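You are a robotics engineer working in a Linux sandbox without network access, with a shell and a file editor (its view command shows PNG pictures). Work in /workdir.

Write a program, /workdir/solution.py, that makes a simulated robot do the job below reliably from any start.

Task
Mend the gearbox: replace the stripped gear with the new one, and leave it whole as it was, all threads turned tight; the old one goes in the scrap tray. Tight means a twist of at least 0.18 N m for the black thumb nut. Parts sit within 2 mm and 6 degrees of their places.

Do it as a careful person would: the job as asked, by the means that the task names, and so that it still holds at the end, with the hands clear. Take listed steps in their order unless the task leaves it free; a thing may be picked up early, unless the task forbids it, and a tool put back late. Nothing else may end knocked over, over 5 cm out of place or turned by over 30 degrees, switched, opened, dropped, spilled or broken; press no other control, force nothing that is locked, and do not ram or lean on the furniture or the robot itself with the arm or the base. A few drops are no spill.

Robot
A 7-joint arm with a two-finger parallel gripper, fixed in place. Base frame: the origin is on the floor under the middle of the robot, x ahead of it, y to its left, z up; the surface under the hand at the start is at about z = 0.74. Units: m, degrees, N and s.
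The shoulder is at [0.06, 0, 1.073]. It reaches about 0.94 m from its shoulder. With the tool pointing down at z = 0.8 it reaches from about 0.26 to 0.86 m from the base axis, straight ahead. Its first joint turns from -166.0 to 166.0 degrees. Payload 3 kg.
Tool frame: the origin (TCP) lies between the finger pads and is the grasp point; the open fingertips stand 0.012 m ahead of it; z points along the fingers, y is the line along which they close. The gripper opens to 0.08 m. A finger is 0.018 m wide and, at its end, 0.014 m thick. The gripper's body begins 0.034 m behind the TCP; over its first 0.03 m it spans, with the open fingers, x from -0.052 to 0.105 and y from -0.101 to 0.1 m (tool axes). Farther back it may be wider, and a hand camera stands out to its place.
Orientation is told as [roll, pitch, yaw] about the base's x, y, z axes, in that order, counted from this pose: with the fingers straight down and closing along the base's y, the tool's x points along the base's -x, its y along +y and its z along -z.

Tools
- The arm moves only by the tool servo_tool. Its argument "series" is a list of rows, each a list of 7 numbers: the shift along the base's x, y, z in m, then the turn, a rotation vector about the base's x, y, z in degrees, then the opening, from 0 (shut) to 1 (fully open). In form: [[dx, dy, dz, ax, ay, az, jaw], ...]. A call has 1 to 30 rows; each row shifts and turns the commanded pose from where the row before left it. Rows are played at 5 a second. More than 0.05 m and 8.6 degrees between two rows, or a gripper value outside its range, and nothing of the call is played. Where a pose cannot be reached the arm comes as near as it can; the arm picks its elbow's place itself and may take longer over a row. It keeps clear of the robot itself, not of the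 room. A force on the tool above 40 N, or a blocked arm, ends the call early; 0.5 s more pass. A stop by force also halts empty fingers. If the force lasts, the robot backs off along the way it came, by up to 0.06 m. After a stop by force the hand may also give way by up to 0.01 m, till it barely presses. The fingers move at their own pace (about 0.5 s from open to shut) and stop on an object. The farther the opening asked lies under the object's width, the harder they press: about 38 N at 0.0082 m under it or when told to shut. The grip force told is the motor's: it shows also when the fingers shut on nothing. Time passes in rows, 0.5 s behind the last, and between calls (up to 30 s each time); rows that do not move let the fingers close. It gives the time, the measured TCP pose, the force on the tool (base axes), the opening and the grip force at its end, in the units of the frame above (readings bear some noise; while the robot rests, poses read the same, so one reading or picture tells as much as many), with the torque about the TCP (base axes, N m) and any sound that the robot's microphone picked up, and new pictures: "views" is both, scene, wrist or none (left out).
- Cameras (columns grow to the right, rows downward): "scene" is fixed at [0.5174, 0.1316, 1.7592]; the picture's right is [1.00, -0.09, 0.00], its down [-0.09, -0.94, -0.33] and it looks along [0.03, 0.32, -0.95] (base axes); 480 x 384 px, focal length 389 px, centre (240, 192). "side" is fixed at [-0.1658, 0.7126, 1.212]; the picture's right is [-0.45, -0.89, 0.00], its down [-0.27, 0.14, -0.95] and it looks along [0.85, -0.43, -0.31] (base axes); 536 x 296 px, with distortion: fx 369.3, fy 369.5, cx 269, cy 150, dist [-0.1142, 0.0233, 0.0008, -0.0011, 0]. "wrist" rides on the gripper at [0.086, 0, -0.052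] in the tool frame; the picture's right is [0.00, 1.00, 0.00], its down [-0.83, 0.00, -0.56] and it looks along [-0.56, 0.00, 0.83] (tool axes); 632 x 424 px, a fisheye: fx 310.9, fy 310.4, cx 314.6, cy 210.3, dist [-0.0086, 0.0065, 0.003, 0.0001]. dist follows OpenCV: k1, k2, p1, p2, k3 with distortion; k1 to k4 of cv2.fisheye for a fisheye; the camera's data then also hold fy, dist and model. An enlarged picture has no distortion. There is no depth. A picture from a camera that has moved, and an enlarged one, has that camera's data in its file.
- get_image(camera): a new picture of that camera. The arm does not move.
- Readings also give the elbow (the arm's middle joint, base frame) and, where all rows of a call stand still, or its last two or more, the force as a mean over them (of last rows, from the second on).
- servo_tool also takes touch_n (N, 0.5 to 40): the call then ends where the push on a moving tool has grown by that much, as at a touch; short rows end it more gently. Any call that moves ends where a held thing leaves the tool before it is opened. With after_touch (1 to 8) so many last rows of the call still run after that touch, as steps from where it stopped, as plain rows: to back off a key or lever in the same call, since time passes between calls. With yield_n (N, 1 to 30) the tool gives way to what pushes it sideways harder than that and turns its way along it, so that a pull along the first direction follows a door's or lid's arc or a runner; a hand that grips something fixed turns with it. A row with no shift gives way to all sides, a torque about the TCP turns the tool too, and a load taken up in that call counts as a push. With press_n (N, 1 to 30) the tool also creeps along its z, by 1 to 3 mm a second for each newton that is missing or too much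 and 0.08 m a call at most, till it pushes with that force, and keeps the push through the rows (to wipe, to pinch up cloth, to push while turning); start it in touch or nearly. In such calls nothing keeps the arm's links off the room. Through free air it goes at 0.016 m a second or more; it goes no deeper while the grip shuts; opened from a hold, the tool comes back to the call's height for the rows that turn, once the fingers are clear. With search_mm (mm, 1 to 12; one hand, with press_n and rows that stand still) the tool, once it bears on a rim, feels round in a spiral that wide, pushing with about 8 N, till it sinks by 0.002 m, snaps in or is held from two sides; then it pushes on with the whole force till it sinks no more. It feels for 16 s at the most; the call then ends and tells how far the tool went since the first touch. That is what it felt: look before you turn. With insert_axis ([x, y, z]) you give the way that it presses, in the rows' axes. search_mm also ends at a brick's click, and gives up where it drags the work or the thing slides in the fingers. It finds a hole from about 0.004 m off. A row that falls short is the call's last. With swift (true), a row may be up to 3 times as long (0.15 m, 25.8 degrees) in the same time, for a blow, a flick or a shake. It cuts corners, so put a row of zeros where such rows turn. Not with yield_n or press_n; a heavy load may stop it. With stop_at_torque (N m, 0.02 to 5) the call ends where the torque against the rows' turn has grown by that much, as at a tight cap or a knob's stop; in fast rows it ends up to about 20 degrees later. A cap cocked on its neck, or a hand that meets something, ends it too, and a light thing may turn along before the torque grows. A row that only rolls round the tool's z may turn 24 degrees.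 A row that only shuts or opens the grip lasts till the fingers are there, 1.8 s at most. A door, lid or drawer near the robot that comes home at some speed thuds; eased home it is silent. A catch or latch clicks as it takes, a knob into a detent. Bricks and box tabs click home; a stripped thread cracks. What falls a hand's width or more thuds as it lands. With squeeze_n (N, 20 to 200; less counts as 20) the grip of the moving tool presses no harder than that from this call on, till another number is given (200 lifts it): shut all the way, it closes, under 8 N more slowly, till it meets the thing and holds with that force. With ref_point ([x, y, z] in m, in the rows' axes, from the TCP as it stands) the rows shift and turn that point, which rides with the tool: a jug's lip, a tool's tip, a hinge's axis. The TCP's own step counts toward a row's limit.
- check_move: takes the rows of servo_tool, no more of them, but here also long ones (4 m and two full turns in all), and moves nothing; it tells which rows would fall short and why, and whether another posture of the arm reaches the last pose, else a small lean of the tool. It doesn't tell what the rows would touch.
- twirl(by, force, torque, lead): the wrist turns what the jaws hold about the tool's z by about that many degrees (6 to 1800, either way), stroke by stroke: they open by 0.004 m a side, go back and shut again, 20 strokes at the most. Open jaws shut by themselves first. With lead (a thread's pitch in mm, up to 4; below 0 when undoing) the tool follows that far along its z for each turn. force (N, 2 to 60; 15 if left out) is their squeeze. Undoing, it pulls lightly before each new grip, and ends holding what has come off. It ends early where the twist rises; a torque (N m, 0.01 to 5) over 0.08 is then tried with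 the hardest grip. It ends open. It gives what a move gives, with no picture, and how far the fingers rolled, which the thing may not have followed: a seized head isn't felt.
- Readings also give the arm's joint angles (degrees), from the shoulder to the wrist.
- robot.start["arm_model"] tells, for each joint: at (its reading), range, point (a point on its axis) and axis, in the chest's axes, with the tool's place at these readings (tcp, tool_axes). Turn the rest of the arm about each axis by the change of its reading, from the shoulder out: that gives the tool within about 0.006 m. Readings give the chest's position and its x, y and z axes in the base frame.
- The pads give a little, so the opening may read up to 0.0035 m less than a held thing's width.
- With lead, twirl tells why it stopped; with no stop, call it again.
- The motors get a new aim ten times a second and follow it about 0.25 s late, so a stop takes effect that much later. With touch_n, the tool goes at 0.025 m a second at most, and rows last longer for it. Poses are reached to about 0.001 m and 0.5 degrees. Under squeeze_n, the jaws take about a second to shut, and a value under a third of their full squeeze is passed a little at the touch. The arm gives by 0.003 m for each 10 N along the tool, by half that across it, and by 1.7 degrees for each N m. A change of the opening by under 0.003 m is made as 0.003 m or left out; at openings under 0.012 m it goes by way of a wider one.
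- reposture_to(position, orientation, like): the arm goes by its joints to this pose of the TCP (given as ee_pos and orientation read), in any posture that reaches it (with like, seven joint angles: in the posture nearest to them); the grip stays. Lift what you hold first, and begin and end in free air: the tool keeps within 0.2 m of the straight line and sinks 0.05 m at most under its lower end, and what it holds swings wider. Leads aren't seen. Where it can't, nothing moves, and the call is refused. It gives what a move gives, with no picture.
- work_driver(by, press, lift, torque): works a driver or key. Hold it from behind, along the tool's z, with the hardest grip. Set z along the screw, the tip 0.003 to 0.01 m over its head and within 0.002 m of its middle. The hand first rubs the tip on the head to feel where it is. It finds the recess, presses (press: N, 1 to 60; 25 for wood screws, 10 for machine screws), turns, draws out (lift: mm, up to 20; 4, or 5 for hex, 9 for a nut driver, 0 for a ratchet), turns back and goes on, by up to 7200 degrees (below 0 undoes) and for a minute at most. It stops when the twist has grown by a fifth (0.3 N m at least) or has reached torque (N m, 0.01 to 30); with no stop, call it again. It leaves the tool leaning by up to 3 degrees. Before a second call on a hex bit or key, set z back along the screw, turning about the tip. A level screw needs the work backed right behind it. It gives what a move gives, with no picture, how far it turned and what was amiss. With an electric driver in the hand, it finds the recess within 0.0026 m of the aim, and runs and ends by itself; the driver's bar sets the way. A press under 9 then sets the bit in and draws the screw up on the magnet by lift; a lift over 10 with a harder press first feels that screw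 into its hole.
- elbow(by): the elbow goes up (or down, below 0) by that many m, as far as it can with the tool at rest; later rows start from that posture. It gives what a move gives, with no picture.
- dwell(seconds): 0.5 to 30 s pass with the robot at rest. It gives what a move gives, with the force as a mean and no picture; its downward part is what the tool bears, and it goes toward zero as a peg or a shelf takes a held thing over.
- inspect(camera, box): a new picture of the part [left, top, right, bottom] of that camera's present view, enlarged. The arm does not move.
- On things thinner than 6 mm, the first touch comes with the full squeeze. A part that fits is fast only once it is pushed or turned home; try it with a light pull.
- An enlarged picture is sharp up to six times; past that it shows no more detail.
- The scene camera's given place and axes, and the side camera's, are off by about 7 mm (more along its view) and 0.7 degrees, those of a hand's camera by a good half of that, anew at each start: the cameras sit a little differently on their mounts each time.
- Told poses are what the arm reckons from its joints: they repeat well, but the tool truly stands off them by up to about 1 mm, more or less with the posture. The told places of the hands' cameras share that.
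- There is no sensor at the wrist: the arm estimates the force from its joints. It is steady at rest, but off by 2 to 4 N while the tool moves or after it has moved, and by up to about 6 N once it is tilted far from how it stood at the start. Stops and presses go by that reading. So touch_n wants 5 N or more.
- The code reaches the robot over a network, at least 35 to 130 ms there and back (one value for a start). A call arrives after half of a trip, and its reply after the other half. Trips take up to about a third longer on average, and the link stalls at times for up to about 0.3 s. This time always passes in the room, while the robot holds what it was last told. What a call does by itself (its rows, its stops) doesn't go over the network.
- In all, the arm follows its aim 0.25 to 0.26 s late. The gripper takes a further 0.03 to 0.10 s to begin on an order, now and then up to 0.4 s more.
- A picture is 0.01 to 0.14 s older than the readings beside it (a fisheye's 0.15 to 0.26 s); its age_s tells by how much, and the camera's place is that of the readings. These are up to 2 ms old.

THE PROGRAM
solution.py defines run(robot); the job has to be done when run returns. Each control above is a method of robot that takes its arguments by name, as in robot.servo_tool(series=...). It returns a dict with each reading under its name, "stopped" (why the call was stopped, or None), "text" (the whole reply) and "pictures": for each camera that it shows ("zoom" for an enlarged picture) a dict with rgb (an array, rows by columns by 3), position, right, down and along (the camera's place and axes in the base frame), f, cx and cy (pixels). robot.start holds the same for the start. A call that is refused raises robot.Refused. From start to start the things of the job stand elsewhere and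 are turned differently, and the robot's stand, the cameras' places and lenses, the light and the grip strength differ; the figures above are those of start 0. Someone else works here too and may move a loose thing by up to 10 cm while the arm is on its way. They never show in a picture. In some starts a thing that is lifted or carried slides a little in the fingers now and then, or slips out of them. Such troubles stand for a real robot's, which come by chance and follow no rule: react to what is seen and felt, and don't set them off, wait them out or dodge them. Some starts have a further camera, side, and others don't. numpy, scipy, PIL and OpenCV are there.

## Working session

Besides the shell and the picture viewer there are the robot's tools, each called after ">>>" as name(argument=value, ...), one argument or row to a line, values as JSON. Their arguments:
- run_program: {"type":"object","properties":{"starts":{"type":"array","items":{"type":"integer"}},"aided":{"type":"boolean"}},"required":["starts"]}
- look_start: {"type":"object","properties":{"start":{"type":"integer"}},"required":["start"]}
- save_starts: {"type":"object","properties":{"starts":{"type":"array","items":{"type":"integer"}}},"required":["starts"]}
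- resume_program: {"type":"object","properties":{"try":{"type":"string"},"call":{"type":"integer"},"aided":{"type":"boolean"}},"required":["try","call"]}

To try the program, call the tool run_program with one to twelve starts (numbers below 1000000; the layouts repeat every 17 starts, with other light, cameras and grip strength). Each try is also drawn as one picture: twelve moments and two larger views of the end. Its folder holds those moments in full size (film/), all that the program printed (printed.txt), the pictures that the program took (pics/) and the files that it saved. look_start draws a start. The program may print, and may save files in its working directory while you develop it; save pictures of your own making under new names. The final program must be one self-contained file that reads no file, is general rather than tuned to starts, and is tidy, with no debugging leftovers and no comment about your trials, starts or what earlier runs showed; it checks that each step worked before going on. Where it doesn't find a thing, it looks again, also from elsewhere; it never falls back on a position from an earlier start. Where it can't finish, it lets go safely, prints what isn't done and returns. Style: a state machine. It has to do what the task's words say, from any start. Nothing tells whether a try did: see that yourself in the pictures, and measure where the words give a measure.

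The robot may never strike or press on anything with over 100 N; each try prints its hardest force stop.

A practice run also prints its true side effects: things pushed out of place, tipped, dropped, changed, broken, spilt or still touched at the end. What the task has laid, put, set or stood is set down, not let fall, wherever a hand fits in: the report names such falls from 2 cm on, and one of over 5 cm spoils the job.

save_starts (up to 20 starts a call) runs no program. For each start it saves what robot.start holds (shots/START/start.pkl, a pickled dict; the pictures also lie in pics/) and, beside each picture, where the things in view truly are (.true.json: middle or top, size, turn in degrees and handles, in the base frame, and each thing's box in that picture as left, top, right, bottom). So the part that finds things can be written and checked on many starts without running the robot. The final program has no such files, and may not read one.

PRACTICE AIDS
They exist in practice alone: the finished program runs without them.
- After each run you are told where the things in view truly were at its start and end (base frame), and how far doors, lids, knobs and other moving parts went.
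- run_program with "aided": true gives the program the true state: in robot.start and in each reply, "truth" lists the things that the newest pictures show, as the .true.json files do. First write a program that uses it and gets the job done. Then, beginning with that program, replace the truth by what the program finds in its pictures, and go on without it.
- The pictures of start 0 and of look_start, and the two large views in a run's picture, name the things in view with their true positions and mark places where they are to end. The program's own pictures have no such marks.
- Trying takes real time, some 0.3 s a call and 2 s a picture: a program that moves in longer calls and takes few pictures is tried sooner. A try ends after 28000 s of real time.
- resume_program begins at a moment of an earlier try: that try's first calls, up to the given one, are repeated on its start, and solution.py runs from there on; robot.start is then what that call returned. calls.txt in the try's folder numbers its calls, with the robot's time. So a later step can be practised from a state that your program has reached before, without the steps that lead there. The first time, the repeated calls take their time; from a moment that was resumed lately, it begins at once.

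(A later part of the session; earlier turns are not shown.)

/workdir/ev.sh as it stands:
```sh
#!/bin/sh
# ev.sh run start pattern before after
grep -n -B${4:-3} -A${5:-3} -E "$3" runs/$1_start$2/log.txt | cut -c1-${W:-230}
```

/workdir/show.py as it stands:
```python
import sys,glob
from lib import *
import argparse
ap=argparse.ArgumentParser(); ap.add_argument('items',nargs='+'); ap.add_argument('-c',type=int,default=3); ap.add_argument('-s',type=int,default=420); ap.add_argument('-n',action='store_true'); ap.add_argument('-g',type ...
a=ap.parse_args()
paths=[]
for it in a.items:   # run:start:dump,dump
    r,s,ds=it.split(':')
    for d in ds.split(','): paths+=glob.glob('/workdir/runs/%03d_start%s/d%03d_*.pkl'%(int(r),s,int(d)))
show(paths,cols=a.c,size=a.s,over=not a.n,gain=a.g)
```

```bash
cd /workdir; python3 show.py 16:170:16 16:176:15 16:175:18 16:180:20 16:182:18 16:170:19 -g 1.8; W=210 sh ev.sh 016 170 "STATE fit spacer" 0 18 | grep -v dump;  W=210 sh ev.sh 016 170 "STATE fit double" 0 16 | grep -v dump
```

```text
308:   # STATE fit spacer
309-190 servo {'n': 15} 388.6 [0.6579, 0.4581, 0.8342] [0.1, -0.3, 135.3] F [2.7, 0.51, 0.75] Mz -0.17 w 0.0129 26.7 j 27 14 -91 e1.19 
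310-191 inspect {'camera': 'wrist', 'box': [274, 261, 380, 367]}
311-   # hand spacer [-1.7286  0.4713  0.8195] [-0.4552  0.4713 14.6098] [-0.0302  0.001  -0.9995] 0.908
313-192 servo {'n': 1} 389.7 [0.6595, 0.4573, 0.8345] [0.0, -1.9, 135.3] F [2.9, 0.5, 2.0] Mz 0.16 w 0.0129 26.9 j 26 15 -92 e1.19 
314-193 servo {'n': 4} 391.0 [0.6596, 0.4574, 0.8148] [0.0, -1.8, 135.3] F [2.0, 1.4, 0.9] Mz -0.14 w 0.0129 26.7 j 26 15 -92 e1.18 
315-194 servo {'n': 2} 392.0 [0.6597, 0.4574, 0.8151] [0.0, -1.8, 135.3] F [1.9, 1.4, 0.8] Mz -0.14 w 0.0129 26.6 j 26 15 -92 e1.18 
316-195 servo {'n': 2} 393.0 [0.6608, 0.4569, 0.8145] [0.3, -1.9, 135.0] F [2.7, 1.0, 0.2] Mz -0.12 w 0.0129 27.4 j 26 15 -92 e1.18 
317-196 servo {'n': 2} 394.0 [0.6604, 0.4577, 0.8162] [0.3, -1.9, 135.0] F [2.8, 1.0, 0.7] Mz -0.09 w 0.0129 26.2 j 26 15 -92 e1.18 
318-197 servo {'touch_n': 7.0, 'n': 7} 395.5 [0.6601, 0.4584, 0.8078] [0.3, -1.9, 135.0] F [2.8, 0.8, 1.0] Mz -0.09 w 0.0129 26.3 j 26 15 -92 e1.17 stopped in row 5: TOUCH
319-   # fit gap 12.716 [2.8 0.8 1. ]
320-198 servo {'touch_n': 12.0, 'n': 5} 397.1 [0.6594, 0.4585, 0.7944] [0.2, -1.8, 135.0] F [-1.2, 2.8, 7.1] Mz 0.0 w 0.0129 26.9 j 27 14 -92 e1.16 
321-   # fit gap -0.687 [-1.2  2.8  7.1]
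322-   # DROP spacer
323-199 servo {'n': 1} 398.4 [0.6593, 0.4584, 0.7942] [0.3, -1.9, 134.9] F [2.48, 3.04, 1.3] Mz 0.01 w 0.0258 0.1 j 27 14 -92 e1.16 
324-200 servo {'n': 4} 399.8 [0.6603, 0.4576, 0.8262] [0.3, -1.9, 134.9] F [2.4, 1.9, 0.5] Mz -0.1 w 0.0258 0.1 j 26 15 -92 e1.18 
325-   # STATE check_seat spacer
326-201 servo {'n': 2} 401.0 [0.6604, 0.4577, 0.8263] [0.3, -1.9, 134.9] F [2.42, 1.91, 0.62] Mz -0.11 w 0.0459 0.0 j 26 15 -92 e1.18 
347:   # STATE fit double gear
348-211 servo {'n': 15} 418.1 [0.6352, 0.481, 0.8493] [-0.5, 0.2, 135.5] F [1.07, 1.72, -0.04] Mz -0.18 w 0.015 27.8 j 28 16 -87 e1.20 
349-212 inspect {'camera': 'wrist', 'box': [238, 217, 414, 393]}
350-   # hand double gear [-0.2301  0.8224 -0.1875] [-0.3526  0.8224 28.8136] [-0.0189  0.0032 -0.9998] 0.877
352-213 servo {'n': 1} 419.8 [0.6356, 0.482, 0.849] [-0.5, 0.2, 135.5] F [0.8, 1.5, 0.3] Mz -0.19 w 0.015 28.1 j 28 16 -87 e1.20 
353-214 servo {'n': 4} 421.2 [0.6353, 0.482, 0.8296] [-0.5, 0.2, 135.5] F [1.5, 1.6, 0.4] Mz -0.03 w 0.015 27.6 j 28 16 -87 e1.19 
354-215 servo {'n': 2} 422.2 [0.6354, 0.4821, 0.8294] [0.0, 0.1, 135.5] F [1.0, 0.9, 0.3] Mz -0.01 w 0.015 28.1 j 28 16 -87 e1.19 
355-216 servo {'n': 2} 423.1 [0.6356, 0.482, 0.8292] [0.0, -0.4, 135.0] F [0.8, 1.5, 0.1] Mz -0.07 w 0.015 27.2 j 28 16 -87 e1.19 
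356-217 servo {'n': 2} 424.1 [0.6358, 0.483, 0.8294] [0.0, 0.1, 135.0] F [1.5, 1.6, 0.7] Mz -0.33 w 0.015 28.3 j 28 16 -87 e1.19 
357-218 servo {'touch_n': 7.0, 'n': 12} 425.6 [0.6356, 0.4826, 0.822] [0.1, 0.1, 135.0] F [0.5, 1.2, 0.3] Mz -0.22 w 0.015 27.6 j 28 16 -87 e1.19 stopped in row 4: TOUCH
358-   # fit gap 32.687 [0.5 1.2 0.3]
359-219 servo {'touch_n': 12.0, 'n': 10} 428.5 [0.6357, 0.4825, 0.7895] [0.0, 0.1, 135.0] F [0.8, 0.9, 1.4] Mz 0.02 w 0.015 27.8 j 29 15 -87 e1.17 stopped in row 10: TOUCH
360-   # fit gap 0.186 [0.8 0.9 1.4]
361-   # DROP double gear
362-220 servo {'n': 1} 429.4 [0.6357, 0.4825, 0.7895] [0.0, 0.1, 135.0] F [1.26, 1.2, 0.81] Mz -0.01 w 0.0279 0.1 j 29 15 -87 e1.17 
363-221 servo {'n': 4} 430.8 [0.6357, 0.4827, 0.824] [0.0, 0.1, 135.0] F [1.0, 0.2, -0.3] Mz -0.17 w 0.0279 0.0 j 28 16 -87 e1.19 
```

View /workdir/tmp/m.png

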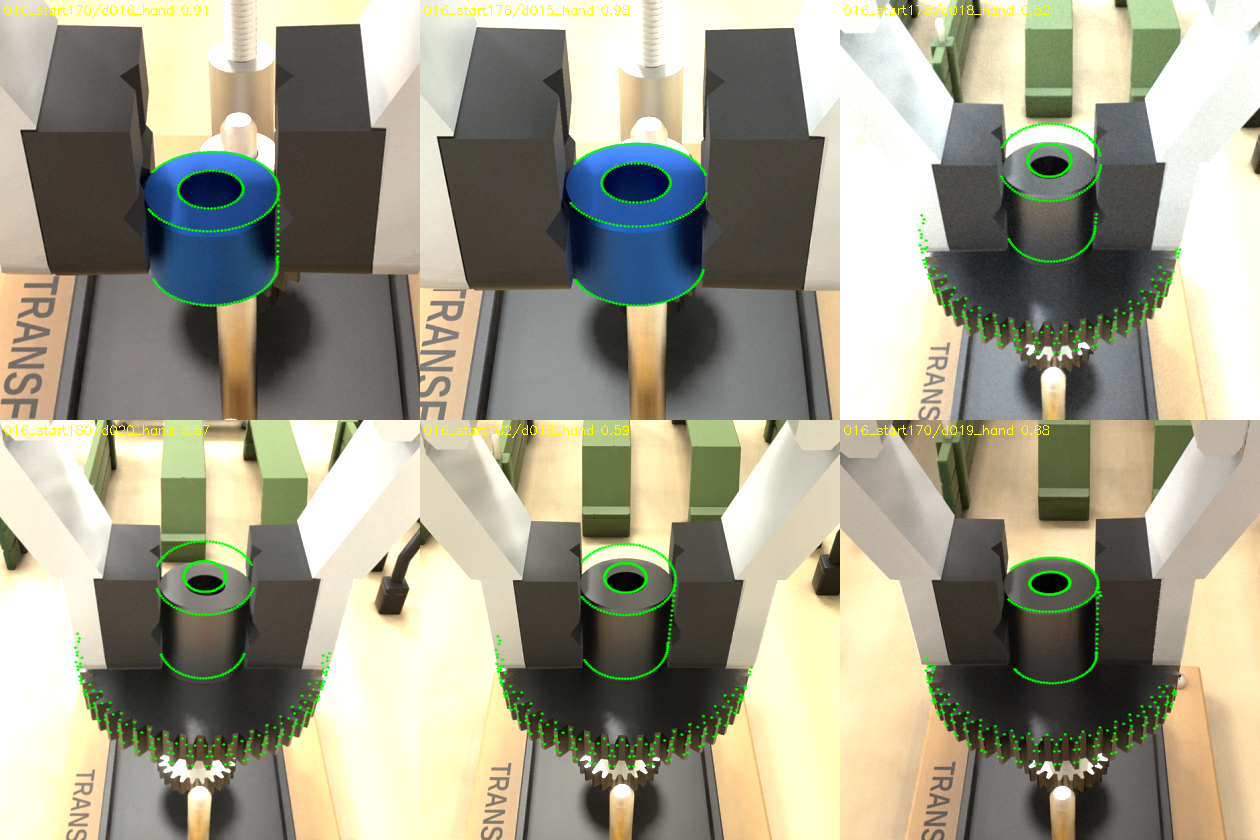

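```bash
cd /workdir; W=170 sh ev.sh 016 170 "look right thumb nut \[-1" 5 40 | grep -v -E "dump|patch (left|double|top|spa|scrap)"; grep -E "park|plan" runs/016_start170/log.txt | sed -n 1,8p; W=200 sh ev.sh 016 180 "left the tool" 12 32 | grep -v -E "dump|patch" | head -50
```

```text
406-   # STATE choose top plate
407-   # STATE fetch right thumb nut
408-   # plan [ 0.1293 -0.1206 -0.0355] roll -105.0 lean 0.0 stretch 0.581 crowd 0.0
409-243 servo {'n': 13} 461.7 [0.6438, 0.3014, 0.8002] [-0.2, 0.3, 132.7] F [1.52, 1.2, -0.4] Mz -0.06 w 0.0579 0.0 j 12 16 -94 e1.25 
410-244 inspect {'camera': 'wrist', 'box': [259, 177, 387, 305]}
411:   # look right thumb nut [-10.6986  -3.6875   0.    ] [0.6337 0.2982 0.7405] 0.049
413-   # STATE choose right thumb nut
414-245 elbow {'by': 0.15} 462.8 [0.6438, 0.3014, 0.8001] [-0.2, 0.3, 132.7] F [1.4, 1.3, -0.3] Mz -0.07 w 0.0579 0.2 j 12 16 -94 e1.25 out of reach, approached as far as
415-   # STATE search right thumb nut
416-246 servo {'n': 1} 463.8 [0.6439, 0.3013, 0.8001] [-0.2, -0.2, 132.7] F [1.37, 1.19, -0.36] Mz -0.15 w 0.0798 0.1 j 11 16 -94 e1.25 
417-247 servo {'n': 3} 465.0 [0.6433, 0.3016, 0.88] [-0.2, -0.2, 132.7] F [2.1, 1.6, 0.9] Mz -0.17 w 0.0798 0.0 j 9 19 -96 e1.29 
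418-248 servo {'n': 13} 468.1 [0.5167, 0.3158, 1.0201] [-0.1, 0.1, 45.1] F [2.66, 2.1, 1.66] Mz -0.1 w 0.0798 0.1 j 20 14 -9 e1.38 
419-249 get_image {'camera': 'wrist'}
420-250 servo {'n': 8} 470.5 [0.659, 0.4575, 1.0203] [-0.1, 0.1, 45.1] F [0.73, 0.97, 0.78] Mz -0.16 w 0.0798 0.2 j 29 13 -3 e1.25 
421-251 get_image {'camera': 'wrist'}
424-   # patch right thumb nut [ 0.2108 -0.178  -0.05  ] [0.0263 0.0249] 0.081
425-   # patch right thumb nut [-0.1291 -0.1219 -0.05  ] [0.0249 0.0235] 0.186
428-   # STATE choose right thumb nut
429-   # STATE fetch right thumb nut
430-   # plan [ 0.2108 -0.178  -0.0355] roll -120.0 lean 0.0 stretch 0.558 crowd 0.0
431-252 servo {'n': 17} 476.0 [0.661, 0.2032, 0.8] [-0.2, 0.2, 138.9] F [1.68, 0.19, 2.0] Mz -0.09 w 0.0579 0.0 j -3 23 -104 e1.26 
432-253 inspect {'camera': 'wrist', 'box': [259, 177, 387, 305]}
433-   # look right thumb nut [-3.8641  1.1207  0.    ] [0.6576 0.2048 0.7405] 0.951
435-   # plan [ 0.2072 -0.1799 -0.0355] roll -120.0 lean 0.0 stretch 0.555 crowd 0.0
436-254 servo {'n': 1} 477.5 [0.6571, 0.2048, 0.7997] [-0.2, 0.2, 139.3] F [2.0, 0.7, 1.7] Mz -0.06 w 0.0372 0.1 j -3 23 -104 e1.27 
437-255 servo {'n': 4} 478.9 [0.6569, 0.2047, 0.7766] [-0.2, 0.1, 139.2] F [1.3, 1.1, 0.5] Mz 0.02 w 0.0372 0.1 j -2 21 -103 e1.25 
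438-256 servo {'touch_n': 8.0, 'n': 6} 480.7 [0.6572, 0.2043, 0.7556] [-0.2, 0.2, 139.3] F [0.9, -0.1, 1.1] Mz 0.03 w 0.0372 0.0 j -1 20 -103 e1.24 
439-257 servo {'squeeze_n': 32.0, 'n': 1} 481.9 [0.6572, 0.2044, 0.7557] [-0.2, 0.2, 139.3] F [0.83, -0.02, 1.2] Mz 0.03 w 0.0246 30.5 j -1 20 -103 e1.24 
440-   # PICK right thumb nut
441-258 servo {'n': 4} 483.2 [0.6562, 0.2044, 0.7748] [-0.2, 0.2, 139.3] F [2.2, 1.4, -0.2] Mz -0.08 w 0.0246 30.6 j -1 20 -104 e1.25 
442-   # STATE choose right thumb nut
443-   # STATE fit right thumb nut
444-259 servo {'n': 16} 487.1 [0.6853, 0.4305, 0.8356] [-0.1, -0.1, 135.6] F [1.85, 1.07, 0.59] Mz -0.03 w 0.0246 30.5 j 19 22 -91 e1.18 
445-260 inspect {'camera': 'wrist', 'box': [261, 252, 393, 384]}
446-   # hand right thumb nut [ 0.2518  0.7416 -0.7146] [ 0.2395  0.7416 14.4873] [ 0.     -0.0039 -1.    ] 0.911
448-261 servo {'n': 1} 488.2 [0.6857, 0.431, 0.8355] [-0.1, -0.1, 135.6] F [1.5, 1.2, 0.9] Mz -0.03 w 0.0246 30.4 j 19 22 -91 e1.18 
449-262 servo {'n': 3} 489.3 [0.6857, 0.431, 0.8266] [-0.1, -0.1, 135.6] F [2.3, 2.1, 0.9] Mz 0.18 w 0.0246 29.9 j 20 22 -91 e1.17 
450-263 servo {'n': 2} 490.3 [0.6857, 0.431, 0.8267] [-0.1, -0.1, 135.6] F [2.3, 2.0, 0.8] Mz 0.16 w 0.0246 30.5 j 20 22 -91 e1.17 
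451-264 servo {'n': 2} 491.3 [0.6863, 0.4317, 0.8275] [-0.1, -0.1, 135.1] F [1.5, 1.6, 0.4] Mz -0.1 w 0.0246 30.2 j 20 22 -90 e1.17 
   # STATE park left thumb nut
   # plan [-0.13   -0.12   -0.0355] roll -90.0 lean 0.0 stretch 0.553 crowd 0.0
   # park gap -0.3
   # STATE park right thumb nut
   # plan [ 0.13   -0.12   -0.0355] roll -105.0 lean 0.0 stretch 0.581 crowd 0.0
   # park gap 0.8
   # STATE park top plate
   # plan [ 0.0001 -0.15   -0.0365] roll -96.974 lean 0.224 stretch 0.526 crowd 0.0
230-   # look new gear [-0.1305  2.3062  0.    ] [0.1501 0.5793 0.7399] 0.843
232-   # plan [ 0.0869 -0.1606 -0.028 ] roll -105.0 lean 0.0 stretch 0.509 crowd 0.0
233-147 servo {'n': 1} 308.9 [0.15, 0.5786, 0.8072] [-0.3, 0.1, -173.8] F [-1.3, 0.8, 0.2] Mz 0.03 w 0.0277 0.0 j 68 12 -96 e1.30 
234-148 servo {'n': 4} 310.3 [0.1494, 0.5782, 0.7843] [-0.3, 0.1, -173.8] F [1.0, -0.4, 0.5] Mz 0.08 w 0.0277 0.1 j 68 11 -95 e1.29 
235-149 servo {'n': 2} 311.3 [0.1504, 0.579, 0.7839] [-0.3, 0.1, -173.8] F [0.1, -0.7, 0.3] Mz 0.06 w 0.0277 0.1 j 68 11 -95 e1.29 
236-150 servo {'touch_n': 8.0, 'n': 6} 313.0 [0.1505, 0.5795, 0.7617] [-0.3, 0.1, -173.8] F [0.7, 2.1, -0.4] Mz 0.08 w 0.0277 0.1 j 69 11 -94 e1.27 
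237-151 servo {'squeeze_n': 32.0, 'n': 1} 314.0 [0.1502, 0.5794, 0.7615] [0.1, -0.3, -173.8] F [0.76, 0.51, -0.55] Mz 0.08 w 0.0155 32.4 j 68 11 -95 e1.27 
238-   # PICK new gear
239-152 servo {'n': 4} 315.4 [0.1507, 0.5792, 0.7816] [0.1, -0.3, -173.8] F [1.0, 0.4, -2.5] Mz 0.02 w 0.0155 32.6 j 67 12 -95 e1.29 
240-   # STATE choose new gear
241-   # STATE fit new gear
242:153 servo {'n': 13} 316.9 [0.138, 0.6116, 0.801] [0.1, 0.2, -175.1] F [0.0, -0.4, 0.7] Mz 0.05 w 0.0 25.7 j 71 11 -94 e1.28 stopped in row 3: the held thing left the tool; the commanded pose is no
243:   # SETBACK the arm was stopped: stopped in row 3: the held thing left the tool; the commanded pose is now the measured one
244-   # STATE recover new gear
245-154 servo {'n': 1} 317.8 [0.138, 0.6118, 0.8008] [0.0, 0.2, -175.1] F [-0.26, -0.53, -0.58] Mz -0.06 w 0.0279 0.0 j 71 11 -94 e1.28 
246-155 servo {'n': 5} 319.4 [0.1384, 0.6118, 0.8414] [0.0, 0.2, -175.1] F [-0.4, 2.0, -0.4] Mz 0.02 w 0.0279 0.1 j 70 13 -94 e1.30 
247-   # STATE choose new gear
248-   # STATE search new gear
249-156 servo {'n': 1} 320.4 [0.1383, 0.6119, 0.841] [0.0, 0.2, -175.1] F [0.51, 1.09, -0.46] Mz -0.05 w 0.0796 0.0 j 70 13 -94 e1.30 
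250-157 servo {'n': 2} 321.4 [0.1376, 0.6113, 0.8799] [0.0, 0.2, -175.1] F [0.5, 2.8, 0.6] Mz -0.04 w 0.0796 0.1 j 68 14 -95 e1.32 
251-158 servo {'n': 14} 324.7 [0.093, 0.5404, 1.0196] [0.1, -0.3, 90.1] F [0.11, 0.91, 0.24] Mz 0.02 w 0.0796 0.0 j 76 10 -3 e1.39 
252-159 get_image {'camera': 'wrist'}
253-160 servo {'n': 7} 326.8 [0.0933, 0.7398, 1.0199] [0.0, -0.1, 89.7] F [0.09, 0.5, -0.41] Mz -0.1 w 0.0796 0.0 j 82 6 0 e1.27 
254-161 get_image {'camera': 'wrist'}
272-   # STATE choose new gear
273-   # STATE fetch new gear
274-   # plan [ 0.0871 -0.1609 -0.028 ] roll -105.0 lean 0.0 stretch 0.509 crowd 0.0
275-162 servo {'n': 17} 332.3 [0.1507, 0.5791, 0.8068] [0.1, 0.1, -173.8] F [1.23, 0.63, 0.39] Mz 0.17 w 0.0477 0.0 j 61 18 -92 e1.30 
```

```bash
cd /workdir && ls && wc -l src/*.py && cat build.sh && cat src/00_head.py src/10_view.py src/20_shapes.py
```

```text
__pycache__
build.sh
dev.py
e1.py
ev.sh
explib.py
lib.py
log.txt
mont.py
pics
pr.sh
runs
shots
show.py
solution.py
src
st.py
start0
tmp
   78 src/00_head.py
   59 src/10_view.py
  130 src/20_shapes.py
  122 src/30_fit.py
  147 src/40_bench.py
  226 src/50_arm.py
   74 src/55_parts.py
  589 src/60_job.py
   45 src/90_dev.py
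 1470 total
cd /workdir; if [ "$1" = final ]; then cat src/[0-8]*.py > solution.py; else cat src/*.py > solution.py; fi; python3 -m py_compile solution.py
"""Mend the gearbox: take it apart, scrap the stripped gear, build it up with the new one.

Lengths are in metres and angles in degrees, in the robot's base frame unless said otherwise.
"""
from dataclasses import dataclass, field, replace

import cv2
import numpy as np
from scipy import ndimage
from scipy.spatial.transform import Rotation

MM = 0.001
UP = np.array([0.0, 0.0, 1.0])


# ---------------------------------------------------------------------------------- geometry

def turn(vector):
    """Matrix of a rotation vector in degrees."""
    return Rotation.from_rotvec(np.asarray(vector, float), degrees=True).as_matrix()


def wrap(angle):
    return (angle + 180.0) % 360.0 - 180.0


def unit(vector):
    return vector / (np.linalg.norm(vector, axis=-1, keepdims=True) + 1e-12)


def heading(angle):
    return np.array([np.cos(np.radians(angle)), np.sin(np.radians(angle)), 0.0])


def bearing(vector):
    return float(np.degrees(np.arctan2(vector[1], vector[0])))


def apart(a, b):
    """Distance between two points as seen from above."""
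    return float(np.hypot(a[0] - b[0], a[1] - b[1]))


class Pose:
    """A rigid frame: its origin, and its axes as columns."""

    def __init__(self, origin=(0, 0, 0), axes=np.eye(3)):
        self.origin = np.array(origin, float)
        self.axes = np.array(axes, float)

    @classmethod
    def level(cls, origin, yaw=0.0):
        return cls(origin, turn([0, 0, yaw]))

    def __call__(self, points):
        return np.asarray(points, float) @ self.axes.T + self.origin

    def __matmul__(self, other):
        return Pose(self(other.origin), self.axes @ other.axes)

    def inverse(self):
        return Pose(-self.axes.T @ self.origin, self.axes.T)

    def local(self, points):
        return (np.asarray(points, float) - self.origin) @ self.axes

    def moved(self, step):
        """This frame after a shift and a turn (six numbers) in its own axes."""
        return self @ Pose(step[:3], turn(step[3:]))

    @property
    def yaw(self):
        return bearing(self.axes[:, 0])

    @property
    def tilt(self):
        return float(np.degrees(np.arccos(np.clip(self.axes[2, 2], -1, 1))))


# ---------------------------------------------------------------------------------- pictures

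class View:
    """One picture with its camera; `mount` is how the camera truly sits against its told place."""

    def __init__(self, picture, mount=np.zeros(6)):
        self.lens = {key: picture.get(key) for key in ("f", "fy", "cx", "cy", "dist", "model")}
        self.rgb = np.asarray(picture["rgb"])
        axes = np.column_stack([picture[key] for key in ("right", "down", "along")])
        self.told = Pose(picture["position"], Rotation.from_matrix(axes).as_matrix())
        self.camera = self.told.moved(mount)
        self.smoothed = {}

    def project(self, points, camera=None):
        x, y, z = np.moveaxis((camera or self.camera).local(points), -1, 0)
        lens, k = self.lens, self.lens["dist"]
        if lens["model"] == "fisheye":
            radius = np.hypot(x, y) + 1e-9
            angle = np.arctan2(radius, z)
            scale = angle * np.polyval([*k[::-1], 1.0], angle ** 2) / radius
        else:
            scale = 1.0 / np.maximum(z, 1e-4)
            if k is not None:
                square = np.minimum((x * x + y * y) * scale ** 2, 2.0)
                scale = scale * np.polyval([k[4], k[1], k[0], 1.0], square)
        return np.stack([lens["cx"] + lens["f"] * scale * x - 0.5,
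                         lens["cy"] + (lens["fy"] or lens["f"]) * scale * y - 0.5], -1)

    def shows(self, pixels, margin=2.0):
        size = np.array(self.rgb.shape[1::-1])
        return np.all((pixels > margin) & (pixels < size - 1 - margin), -1)

    def pixels_per_metre(self, point):
        return self.lens["f"] / np.linalg.norm(point - self.camera.origin)

    def shades(self, blur):
        """The smoothed logarithm of the colours, and the slope in it that is mere grain."""
        blur = round(blur, 1)
        if blur not in self.smoothed:
            shades = np.log(cv2.GaussianBlur(self.rgb.astype(np.float32), (0, 0), blur) + 12.0)
            grain = np.median(np.linalg.norm(np.diff(shades[::3], axis=1), axis=-1))
            self.smoothed[blur] = shades, 3.0 * float(grain) + 0.012 / blur
        return self.smoothed[blur]

    def edge_directions(self, blur):
        """Per pixel the direction across an edge, as a doubled angle; its length tells how clear it is."""
        fine = max(0.8, 0.6 * blur)
        shades, grain = self.shades(fine)
        gx, gy = (cv2.Sobel(shades, cv2.CV_32F, dx, 1 - dx) / 8 for dx in (1, 0))
        xx, xy, yy = (gx * gx).sum(-1), (gx * gy).sum(-1), (gy * gy).sum(-1)
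        directions = np.dstack([xx - yy, 2 * xy]) / (xx + yy + grain ** 2)[..., None]
        return cv2.GaussianBlur(directions, (0, 0), 0.6 * blur)


def sample(image, pixels):
    """The image at a two-dimensional array of pixel places; zero outside."""
    return cv2.remap(image, pixels.astype(np.float32), None, cv2.INTER_LINEAR)


# ---------------------------------------------------------------------------------- shapes

@dataclass(frozen=True)
class Prism:
    """An upright body in millimetres: a disc of this radius, drawn out by `stretch` each way."""
    radius: float
    low: float
    high: float
    x: float = 0.0
    y: float = 0.0
    stretch: tuple = (0.0, 0.0)

    def gap(self, points):
        """Level distance of points (in mm) from the outline; below zero inside."""
        beyond = np.abs(points[..., :2] - [self.x, self.y]) - self.stretch
        inside = np.minimum(beyond.max(-1), 0)
        return np.linalg.norm(np.maximum(beyond, 0), axis=-1) + inside - self.radius

    def hides(self, points, eye):
        """Whether the lines from points to the eye (all in mm) pass through the body."""
        rays = eye - points
        ends = (np.array([self.low + 0.1, self.high - 0.1]) - points[:, 2:]) / (rays[:, 2:] + 1e-9)
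        first, last = np.clip(np.sort(ends, 1), 0, 1).T
        nearest = np.sum(([self.x, self.y] - points[:, :2]) * rays[:, :2], 1) / (np.sum(rays[:, :2] ** 2, 1) + 1e-9)
        parts = np.column_stack([np.clip(nearest, first, last), np.linspace(first, last, 5).T])
        return (last > first) & np.any(self.gap(points[:, None] + parts[..., None] * rays[:, None]) < -0.1, 1)

    def rim(self, height, spacing):
        """Short segments round the outline at a height."""
        quarter = np.linspace(0, np.pi / 2, max(3, int(1.6 * self.radius / spacing)) + 1)
        corners = []
        for k, sign in enumerate([(1, 1), (-1, 1), (-1, -1), (1, -1)]):
            angle = quarter + k * np.pi / 2
            arc = self.radius * np.column_stack([np.cos(angle), np.sin(angle)])
            corners.append(arc + np.multiply(sign, self.stretch) + [self.x, self.y])
        return ring(np.concatenate(corners), height, spacing)

    def flanks(self, eye, spacing):
        """Short segments along the two lines where a round body ends as seen from the eye."""
        towards = eye[:2] - [self.x, self.y]
        if any(self.stretch) or np.linalg.norm(towards) < 1.2 * self.radius:
            return np.zeros((0, 2, 3))
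        swing = np.degrees(np.arccos(self.radius / np.linalg.norm(towards)))
        feet = [self.radius * heading(bearing(towards) + s) + [self.x, self.y, 0] for s in (swing, -swing)]
        return np.concatenate([line(foot + self.low * UP, foot + self.high * UP, spacing) for foot in feet])


def line(start, end, spacing):
    count = int(np.ceil(np.linalg.norm(end - start) / spacing - 1e-6))
    points = np.linspace(start, end, count + 1)
    return np.stack([points[:-1], points[1:]], 1)


def ring(corners, height, spacing):
    corners = np.column_stack([corners, np.full(len(corners), height)])
    return np.concatenate([line(a, b, spacing) for a, b in zip(corners, np.roll(corners, -1, 0))])


def toothed(count, wheel):
    """Segments round the teeth on a wheel's upper face, and down their tips."""
    angles = (np.arange(count)[:, None] + [-0.36, -0.12, 0.12, 0.36]).ravel() * 2 * np.pi / count
    radii = wheel.radius + np.tile([0.0, 2.25, 2.25, 0.0], count)
    corners = radii[:, None] * np.column_stack([np.cos(angles), np.sin(angles)])
    tips = [line(np.append(tip, wheel.low), np.append(tip, wheel.high), 3.0) for tip in corners[radii > wheel.radius]]
    return np.concatenate([ring(corners, wheel.high, 5.0)] + tips)


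class Shape:
    """The edges of a thing, in millimetres from the middle of its underside."""

    teeth = 0

    def __init__(self, bodies, holes=(), spacing=1.0, edgeless=()):
        self.bodies, self.solids, self.spacing = list(bodies), [*bodies, *edgeless], spacing
        rims = [body.rim(z, spacing) for body in bodies for z in (body.low, body.high)]
        self.edges = np.concatenate(rims + [hole.rim(hole.high, spacing / 2) for hole in holes])
        self.height = max(body.high for body in self.solids) * MM
        self.smooth = self

    def outline(self, pose, eye, screens=()):
        """The segments seen from the eye, in the thing's frame (m); screens are (pose, prism) in the way."""
        own_eye = pose.local(eye) / MM
        segments = np.concatenate([self.edges] + [body.flanks(own_eye, self.spacing) for body in self.bodies])
        middles = segments.mean(1)
        hidden = np.any([body.hides(middles, own_eye) for body in self.solids], 0)
        for frame, body in screens:
            hidden |= body.hides(frame.local(pose(middles * MM)) / MM, frame.local(eye) / MM)
        return segments[~hidden] * MM


class Gear(Shape):
    """A hub on a toothed wheel; `hub` has the hub's edges alone, `smooth` takes the wheels for plain discs."""

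    def __init__(self, hub, wheel, teeth, pinions=()):
        holes = [bore(hub.high + 0.1)]
        super().__init__([hub], holes, edgeless=[wheel, *pinions])
        self.teeth, self.edges = teeth, np.concatenate([self.edges, toothed(teeth, wheel)])
        self.hub = Shape([hub], holes, edgeless=[wheel])
        self.smooth = Shape([hub] + [replace(disc, radius=disc.radius + 1.4) for disc in (wheel, *pinions)], holes, 1.5)


STUDS = (-68.0, 68.0)
PINION_SHAFT, DOUBLE_SHAFT, OUTPUT_SHAFT = -39.0, -5.0, 29.6


def bore(height, x=0.0, radius=3.3):
    return Prism(radius, 0.0, height, x)


PLATE_BODY = Prism(12.0, 0.0, 8.0, stretch=(66.0, 5.0))
SHAFT_HOLES = [bore(8.0, x, 3.6) for x in (PINION_SHAFT, DOUBLE_SHAFT, OUTPUT_SHAFT)]
PLATE = Shape([PLATE_BODY], SHAFT_HOLES + [bore(8.0, x, 3.6) for x in STUDS], spacing=2.0)
CLOSED_TOP = Shape([PLATE_BODY] + [Prism(12.6, 11.0, 22.0, x) for x in STUDS],
                   SHAFT_HOLES + [bore(22.0, x) for x in STUDS], spacing=2.0)
NUT = Shape([Prism(12.6, 3.0, 14.0)], [bore(14.0)])
SPACER = Shape([Prism(6.9, 0.0, 8.9)], [bore(9.0)], spacing=0.7)
GEAR = Gear(Prism(7.9, 8.0, 19.9), Prism(23.75, 0.0, 8.0), 50)
DOUBLE = Gear(Prism(7.9, 15.0, 28.9), Prism(20.75, 9.0, 15.0), 44, [Prism(8.5, 0.0, 9.0)])
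TRAY_BODY = Prism(6.0, 0.0, 22.0, stretch=(45.5, 40.5))
TRAY = Shape([], [TRAY_BODY], spacing=6.0, edgeless=[TRAY_BODY])

# The fixed part of the gearbox, from the middle of its plate's underside.
SHAFT_TOP, STUD_TOP = 6.0, 18.0
UPRIGHTS = ([Prism(3.0, -30.0, SHAFT_TOP, x) for x in (PINION_SHAFT, DOUBLE_SHAFT, OUTPUT_SHAFT)]
            + [Prism(3.0, 0.0, STUD_TOP, x) for x in STUDS] + [Prism(6.0, -30.0, 0.0, x) for x in STUDS]
            + [Prism(8.0, -30.0, -1.0, PINION_SHAFT)])
GEARBOX_BULK = [Prism(1.0, -50.0, -38.0, stretch=(105.0, 48.0)), Prism(8.0, -38.0, -22.0, stretch=(84.0, 24.0)),
                Prism(17.0, -22.0, 8.0, stretch=(64.0, 0.0))] + [Prism(13.0, 8.0, 22.0, x) for x in STUDS]
```

```bash
cd /workdir && cat src/30_fit.py src/40_bench.py
```

```text
# ---------------------------------------------------------------------------------- fitting shapes

def steps(reach, step):
    count = int(round(reach / step))
    return np.arange(-count, count + 1) * step


def seek(view, shape, poses, shifts, coarseness, screens=()):
    """The best of these poses, each tried at all shifts (base axes), as (score, pose)."""
    directions = view.edge_directions(max(1.0, coarseness * view.pixels_per_metre(poses[0].origin)))
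    best = (-1.0, poses[0])
    for pose in poses:
        segments = pose(shape.outline(pose, view.camera.origin, screens))
        if len(segments) < 10:
            continue
        along = unit(np.diff(view.project(segments), axis=1)[:, 0])
        across = np.column_stack([along[:, 1] ** 2 - along[:, 0] ** 2, -2 * along[:, 0] * along[:, 1]])
        found = sample(directions, view.project(segments.mean(1) + shifts[:, None]))
        scores = np.einsum("snk,nk->s", found, across) / len(across)
        k = int(np.argmax(scores))
        if scores[k] > best[0]:
            best = (float(scores[k]), Pose(pose.origin + shifts[k], pose.axes))
    return best


def nearest_edges(view, ends, reach, blur):
    """For segments in pixels: their normals, how far along these an edge lies, and how clear it is."""
    shades, grain = view.shades(blur)
    middles, span = ends.mean(1), ends[:, 1] - ends[:, 0]
    normals = unit(span)[:, ::-1] * [1, -1]
    step = max(0.5, blur / 2)
    offsets = steps(2.5 * reach + 2 * step, step)
    places = middles[:, None] + offsets[:, None] * normals[:, None]
    profile = np.mean([sample(shades, places + part * span[:, None]) for part in (-0.3, 0.0, 0.3)], 0)
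    slope = np.linalg.norm(np.gradient(profile, step, axis=1), axis=-1)
    before, here, after = slope[:, :-2], slope[:, 1:-1], slope[:, 2:]
    clearness = here ** 2 / (here ** 2 + grain ** 2) * ((here >= before) & (here > after))
    merit = clearness * here ** 0.25 * np.exp(-0.5 * (offsets[1:-1] / reach) ** 2)
    rows, best = np.arange(len(ends)), merit.argmax(1)
    before, here, after = before[rows, best], here[rows, best], after[rows, best]
    fraction = np.clip((after - before) / (2 * (2 * here - before - after) + 1e-9), -0.5, 0.5)
    inside = view.shows(places[:, 0]) & view.shows(places[:, -1])
    return normals, offsets[best + 1] + fraction * step, clearness[rows, best] * inside, inside


@dataclass
class Fit:
    pose: Pose
    quality: float
    mount: np.ndarray = field(default_factory=lambda: np.zeros(6))


def refine(views, shape, pose, spread, reaches, screens=(), mount=None, mount_spread=np.zeros(6)):
    """Draws the shape's edges onto those of the pictures.

    `spread` tells how far the pose may give in its own six freedoms, `reaches` how far from the
    outline an edge is looked for in each round. With `mount` the camera's seat is fitted as well.
    """
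    spreads = np.concatenate([spread, mount_spread])
    free = np.flatnonzero(spreads)
    state = np.concatenate([np.zeros(6), np.zeros(6) if mount is None else mount])

    def camera(view, values):
        return view.camera if mount is None else view.told.moved(values[6:])

    def pixels(view, points, values):
        return view.project(pose.moved(values[:6])(points), camera(view, values))

    quality = 0.0
    for reach in reaches:
        slopes, misses, weights, agreeing = [], [], [], []
        for view in views:
            scale = view.pixels_per_metre(pose.origin)
            segments = shape.outline(pose.moved(state[:6]), camera(view, state).origin, screens)
            if len(segments) < 10:
                return Fit(pose, 0.0)
            width = max(1.0, reach * scale)
            normals, offsets, clearness, inside = nearest_edges(
                view, pixels(view, segments, state), width, np.clip(0.15 * MM * scale, 0.8, 2.0))
            middles = segments.mean(1)
            now = pixels(view, middles, state)
            moves = [pixels(view, middles, state + 1e-3 * spreads * (np.arange(12) == k)) - now for k in free]
            slopes.append(1e3 * np.einsum("knd,nd->nk", moves, normals) / width)
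            misses.append(offsets / width)
            weights.append(clearness)
            close = np.abs(offsets) < width
            agreeing.append((clearness * close)[inside])
        slopes, misses, weights = (np.concatenate(part) for part in (slopes, misses, weights))
        change = np.zeros(len(free))
        for _ in range(4):
            trust = weights / (1 + (2 * (misses - slopes @ change)) ** 2)
            change = np.linalg.solve((slopes.T * trust) @ slopes + np.eye(len(free)),
                                     slopes.T @ (trust * misses) - state[free] / spreads[free])
        state[free] += change * spreads[free]
        agreeing = np.concatenate(agreeing)
        quality = float(agreeing.sum() / max(len(agreeing), 0.5 * len(misses)))
    return Fit(pose.moved(state[:6]), quality, state[6:])


def match(view, shape, poses, shifts, spread, screens=(), coarseness=0.7 * MM):
    """Finds a shape near the given poses: a coarse search, then its edges, then its teeth."""
    _, pose = seek(view, shape.smooth, poses, shifts, 1.6 * MM if shape.teeth else coarseness, screens)
    reaches = np.array([1.2, 0.8, 0.5, 0.4, 0.4]) * coarseness
    if not shape.teeth:
        return refine([view], shape, pose, spread, reaches, screens)
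    pose = refine([view], shape.hub, pose, spread, reaches, screens).pose
    top, (ahead, across, _) = Pose([0, 0, shape.height]), pose.axes.T
    if spread[2]:       # a hub tells its distance only roughly
        nudges = np.multiply.outer(steps(0.011, 0.5 * MM), unit(pose(top.origin) - view.camera.origin))
    else:
        nudges = grid(ahead, steps(1.5 * MM, 0.3 * MM), across, steps(1.5 * MM, 0.3 * MM))
    poses = [pose @ top @ Pose(axes=turn([0, tilt, 0]) @ turn([0, 0, spin])) @ top.inverse()
             for tilt in steps(1.5 * spread[4], 1.5) for spin in np.arange(7) * 360.0 / 7 / shape.teeth]
    _, pose = seek(view, shape, poses, nudges, 0.3 * MM, screens)
    return refine([view], shape, pose, [*spread[:5], 3.0], np.array([0.6, 0.4, 0.3, 0.3]) * MM, screens)


def grid(first, along_first, second, along_second):
    """Shifts on a grid spanned by two directions."""
    return (np.multiply.outer(along_first, first)[:, None] + np.multiply.outer(along_second, second)).reshape(-1, 3)


# ---------------------------------------------------------------------------------- the bench from above

EAST, NORTH = np.eye(3)[:2]
BENCH_HEIGHT = 0.74
PLATE_SEAT = 0.050                      # the plate's underside over the bench


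def logs(colours):
    return np.log(np.asarray(colours, np.float32) + 8.0)


def red_bars(view, shoulder):
    """Level poses of what may be the gearbox's red plate in a wide picture, with their misfits."""
    cell, height = 0.003, BENCH_HEIGHT + PLATE_SEAT + 0.008
    axis = steps(0.95, cell)
    points = (grid(NORTH, axis, EAST, axis) + [*shoulder[:2], height]).reshape(len(axis), len(axis), 3)
    pixels = view.project(points)
    seen = view.shows(pixels) & (view.camera.local(points)[..., 2] > 0.1)
    if seen.sum() < 100:
        return []
    colours = logs(sample(view.rgb, pixels))
    redness = colours[..., 0] - colours[..., 1]
    redness -= np.median(redness[seen])
    bars = []
    for level in (0.45, 0.65, 0.85):
        labels, count = ndimage.label(ndimage.binary_closing(seen & (redness > level)))
        for k in np.flatnonzero(np.bincount(labels.ravel(), minlength=count + 1)[1:] > 150):
            spots = points[labels == k + 1][:, :2]
            middle, sides, angle = cv2.minAreaRect(spots.astype(np.float32))
            misfit = abs(max(sides) - 0.135) / 0.035 + abs(min(sides) - 0.036) / 0.02
            if misfit < 1.8:
                yaw = angle + (0.0 if sides[0] > sides[1] else 90.0)
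                bars.append((misfit, Pose.level([*middle, height - 0.008], yaw)))
    return bars


class Chart:
    """The bench round the gearbox from above: redness, yellowness and brightness against bare wood."""

    CELL = 0.002
    AXIS = steps(0.44, CELL)

    def __init__(self, frame):
        self.frame = frame
        size = len(self.AXIS)
        self.points = frame(grid(NORTH, self.AXIS, EAST, self.AXIS)).reshape(size, size, 3)
        self.tints = np.zeros((size, size, 3), np.float32)
        self.seen = np.zeros((size, size), bool)
        self.eyes = self.points + 9.0 * UP

    def add(self, view, carried=None):
        """Enters a wrist picture; `carried` are points of a thing in the hand that blocks the view."""
        pixels, rays = view.project(self.points), view.camera.local(self.points)
        shown = view.shows(pixels) & (unit(rays)[..., 2] > 0.45) & (rays[..., 1] < 0.2 * rays[..., 2])
        if carried is not None:
            blocked = np.zeros(view.rgb.shape[:2], np.uint8)
            cv2.fillConvexPoly(blocked, cv2.convexHull(view.project(carried).astype(np.int32)), 255)
            shown &= sample(cv2.dilate(blocked, np.ones((31, 31))), pixels) == 0
        colours = logs(cv2.GaussianBlur(sample(cv2.GaussianBlur(view.rgb, (0, 0), 0.8), pixels), (0, 0), 0.7))
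        red, green, blue = np.moveaxis(colours, -1, 0)
        tints = np.dstack([red - green, green - blue, green])
        x, y, _ = np.moveaxis(self.points - view.camera.origin, -1, 0)
        tints -= np.median(tints[shown & (np.hypot(x, y) < 0.35)], 0)
        terms = np.dstack([np.ones_like(x), x, y, x * x, x * y, y * y])
        for slack in (1.0, 0.7, 0.6):
            bare = shown & np.all(np.abs(tints) < slack * np.array([0.08, 0.1, 0.4]), -1)
            tints -= terms @ np.linalg.lstsq(terms[bare][::5], tints[bare][::5], rcond=None)[0]
        nearer = shown & (np.linalg.norm(rays, axis=-1) < np.linalg.norm(self.points - self.eyes, axis=-1))
        self.tints[nearer], self.eyes[nearer] = tints[nearer], view.camera.origin
        self.seen |= nearer

    def raised(self, height):
        """For each cell, the point at this height over the bench that the camera saw in its place."""
        rays = self.eyes - self.points
        return self.points + rays * (height / rays[..., 2:])

    def covered(self, pose, body, margin):
        """The cells that a body hides."""
        hidden = np.zeros_like(self.seen)
        for height in np.linspace(body.low, body.high, 3) * MM + pose.origin[2] - self.frame.origin[2]:
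            hidden |= body.gap(pose.local(self.raised(height)) / MM) < margin / MM
        return hidden

    def patches(self, colour, height, ignored):
        """Patches of a colour as (level pose on the bench, length, width), taking them to be this high."""
        mask = ndimage.binary_closing(colour(*np.moveaxis(self.tints, -1, 0)) & self.seen & ~ignored)
        labels, count = ndimage.label(ndimage.binary_opening(ndimage.binary_fill_holes(mask), iterations=2))
        raised, found = self.raised(height), []
        for k in range(1, count + 1):
            middle, sides, angle = cv2.minAreaRect(raised[labels == k][:, :2].astype(np.float32))
            yaw = angle + (0.0 if sides[0] > sides[1] else 90.0)
            found.append((Pose.level([*middle, self.frame.origin[2]], yaw), max(sides), min(sides)))
        return found

    def clutter(self, known):
        """Heights for all that is neither bare bench nor among the known cells.

        Small things count as low; the leaflet and the walls, which are wide and pale, rise steeply.
        """
        red, yellow, bright = np.moveaxis(ndimage.median_filter(self.tints, (3, 3, 1)), -1, 0)
        pale = ndimage.binary_opening((yellow < -0.1) & (bright > -0.6) & ~known, iterations=2)
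        odd = (np.abs(red) > 0.1) | (np.abs(yellow) > 0.13) | (bright < -0.7)
        odd = ndimage.binary_opening(odd & ~known, np.ones((2, 2))) | pale
        labels, _ = ndimage.label(ndimage.binary_closing(odd, iterations=2))
        wide = np.flatnonzero(np.bincount(labels[pale], minlength=1) * self.CELL ** 2 > 0.004)
        tall = np.isin(labels, wide[wide > 0])
        depth = ndimage.distance_transform_edt(tall | ~self.seen) * self.CELL
        return np.where(tall, np.minimum(0.005 + 2.0 * depth, 0.28), 0.045 * odd).astype(np.float32)


class Terrain:
    """How high things stand on the bench, for keeping the hand clear of them."""

    MARGINS = (0.002, 0.008, 0.016)

    def __init__(self, chart, clutter, bodies):
        self.frame = chart.frame
        self.heights = clutter.copy()
        for pose, body in bodies:
            top = pose.origin[2] + body.high * MM - self.frame.origin[2]
            inside = body.gap(pose.local(chart.points) / MM) < 0
            self.heights[inside] = np.maximum(self.heights[inside], top)
        self.room = ndimage.distance_transform_edt(chart.seen & (self.heights == 0)) * Chart.CELL
        self.widened = [cv2.dilate(self.heights, cv2.getStructuringElement(
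            cv2.MORPH_ELLIPSE, (2 * round(margin / Chart.CELL) + 1,) * 2)) for margin in self.MARGINS]

    def cells(self, points):
        local = self.frame.local(points)
        index = np.clip(np.round((local[..., :2] - Chart.AXIS[0]) / Chart.CELL), 0, len(Chart.AXIS) - 1).astype(int)
        return (index[..., 1], index[..., 0]), local[..., 2]

    def crowding(self, points):
        """A cost that grows as points come near things, and steeply as they run into them."""
        cells, height = self.cells(points)
        depths = [np.max((tops[cells] + margin - height) * (tops[cells] > 0))
                  for tops, margin in zip(self.widened, self.MARGINS)]
        return float(np.clip(depths, 0, [1.0, 0.01, 0.01]) @ [4000.0, 600.0, 150.0])

    def lift_needed(self, points, least):
        """How much higher points have to be to pass over things, and at `least` so high over the bench."""
        cells, height = self.cells(points)
        return float(np.max(np.maximum(self.widened[-1][cells] + 0.008, least) - height))

    def room_at(self, points):
        return self.room[self.cells(points)[0]]
```

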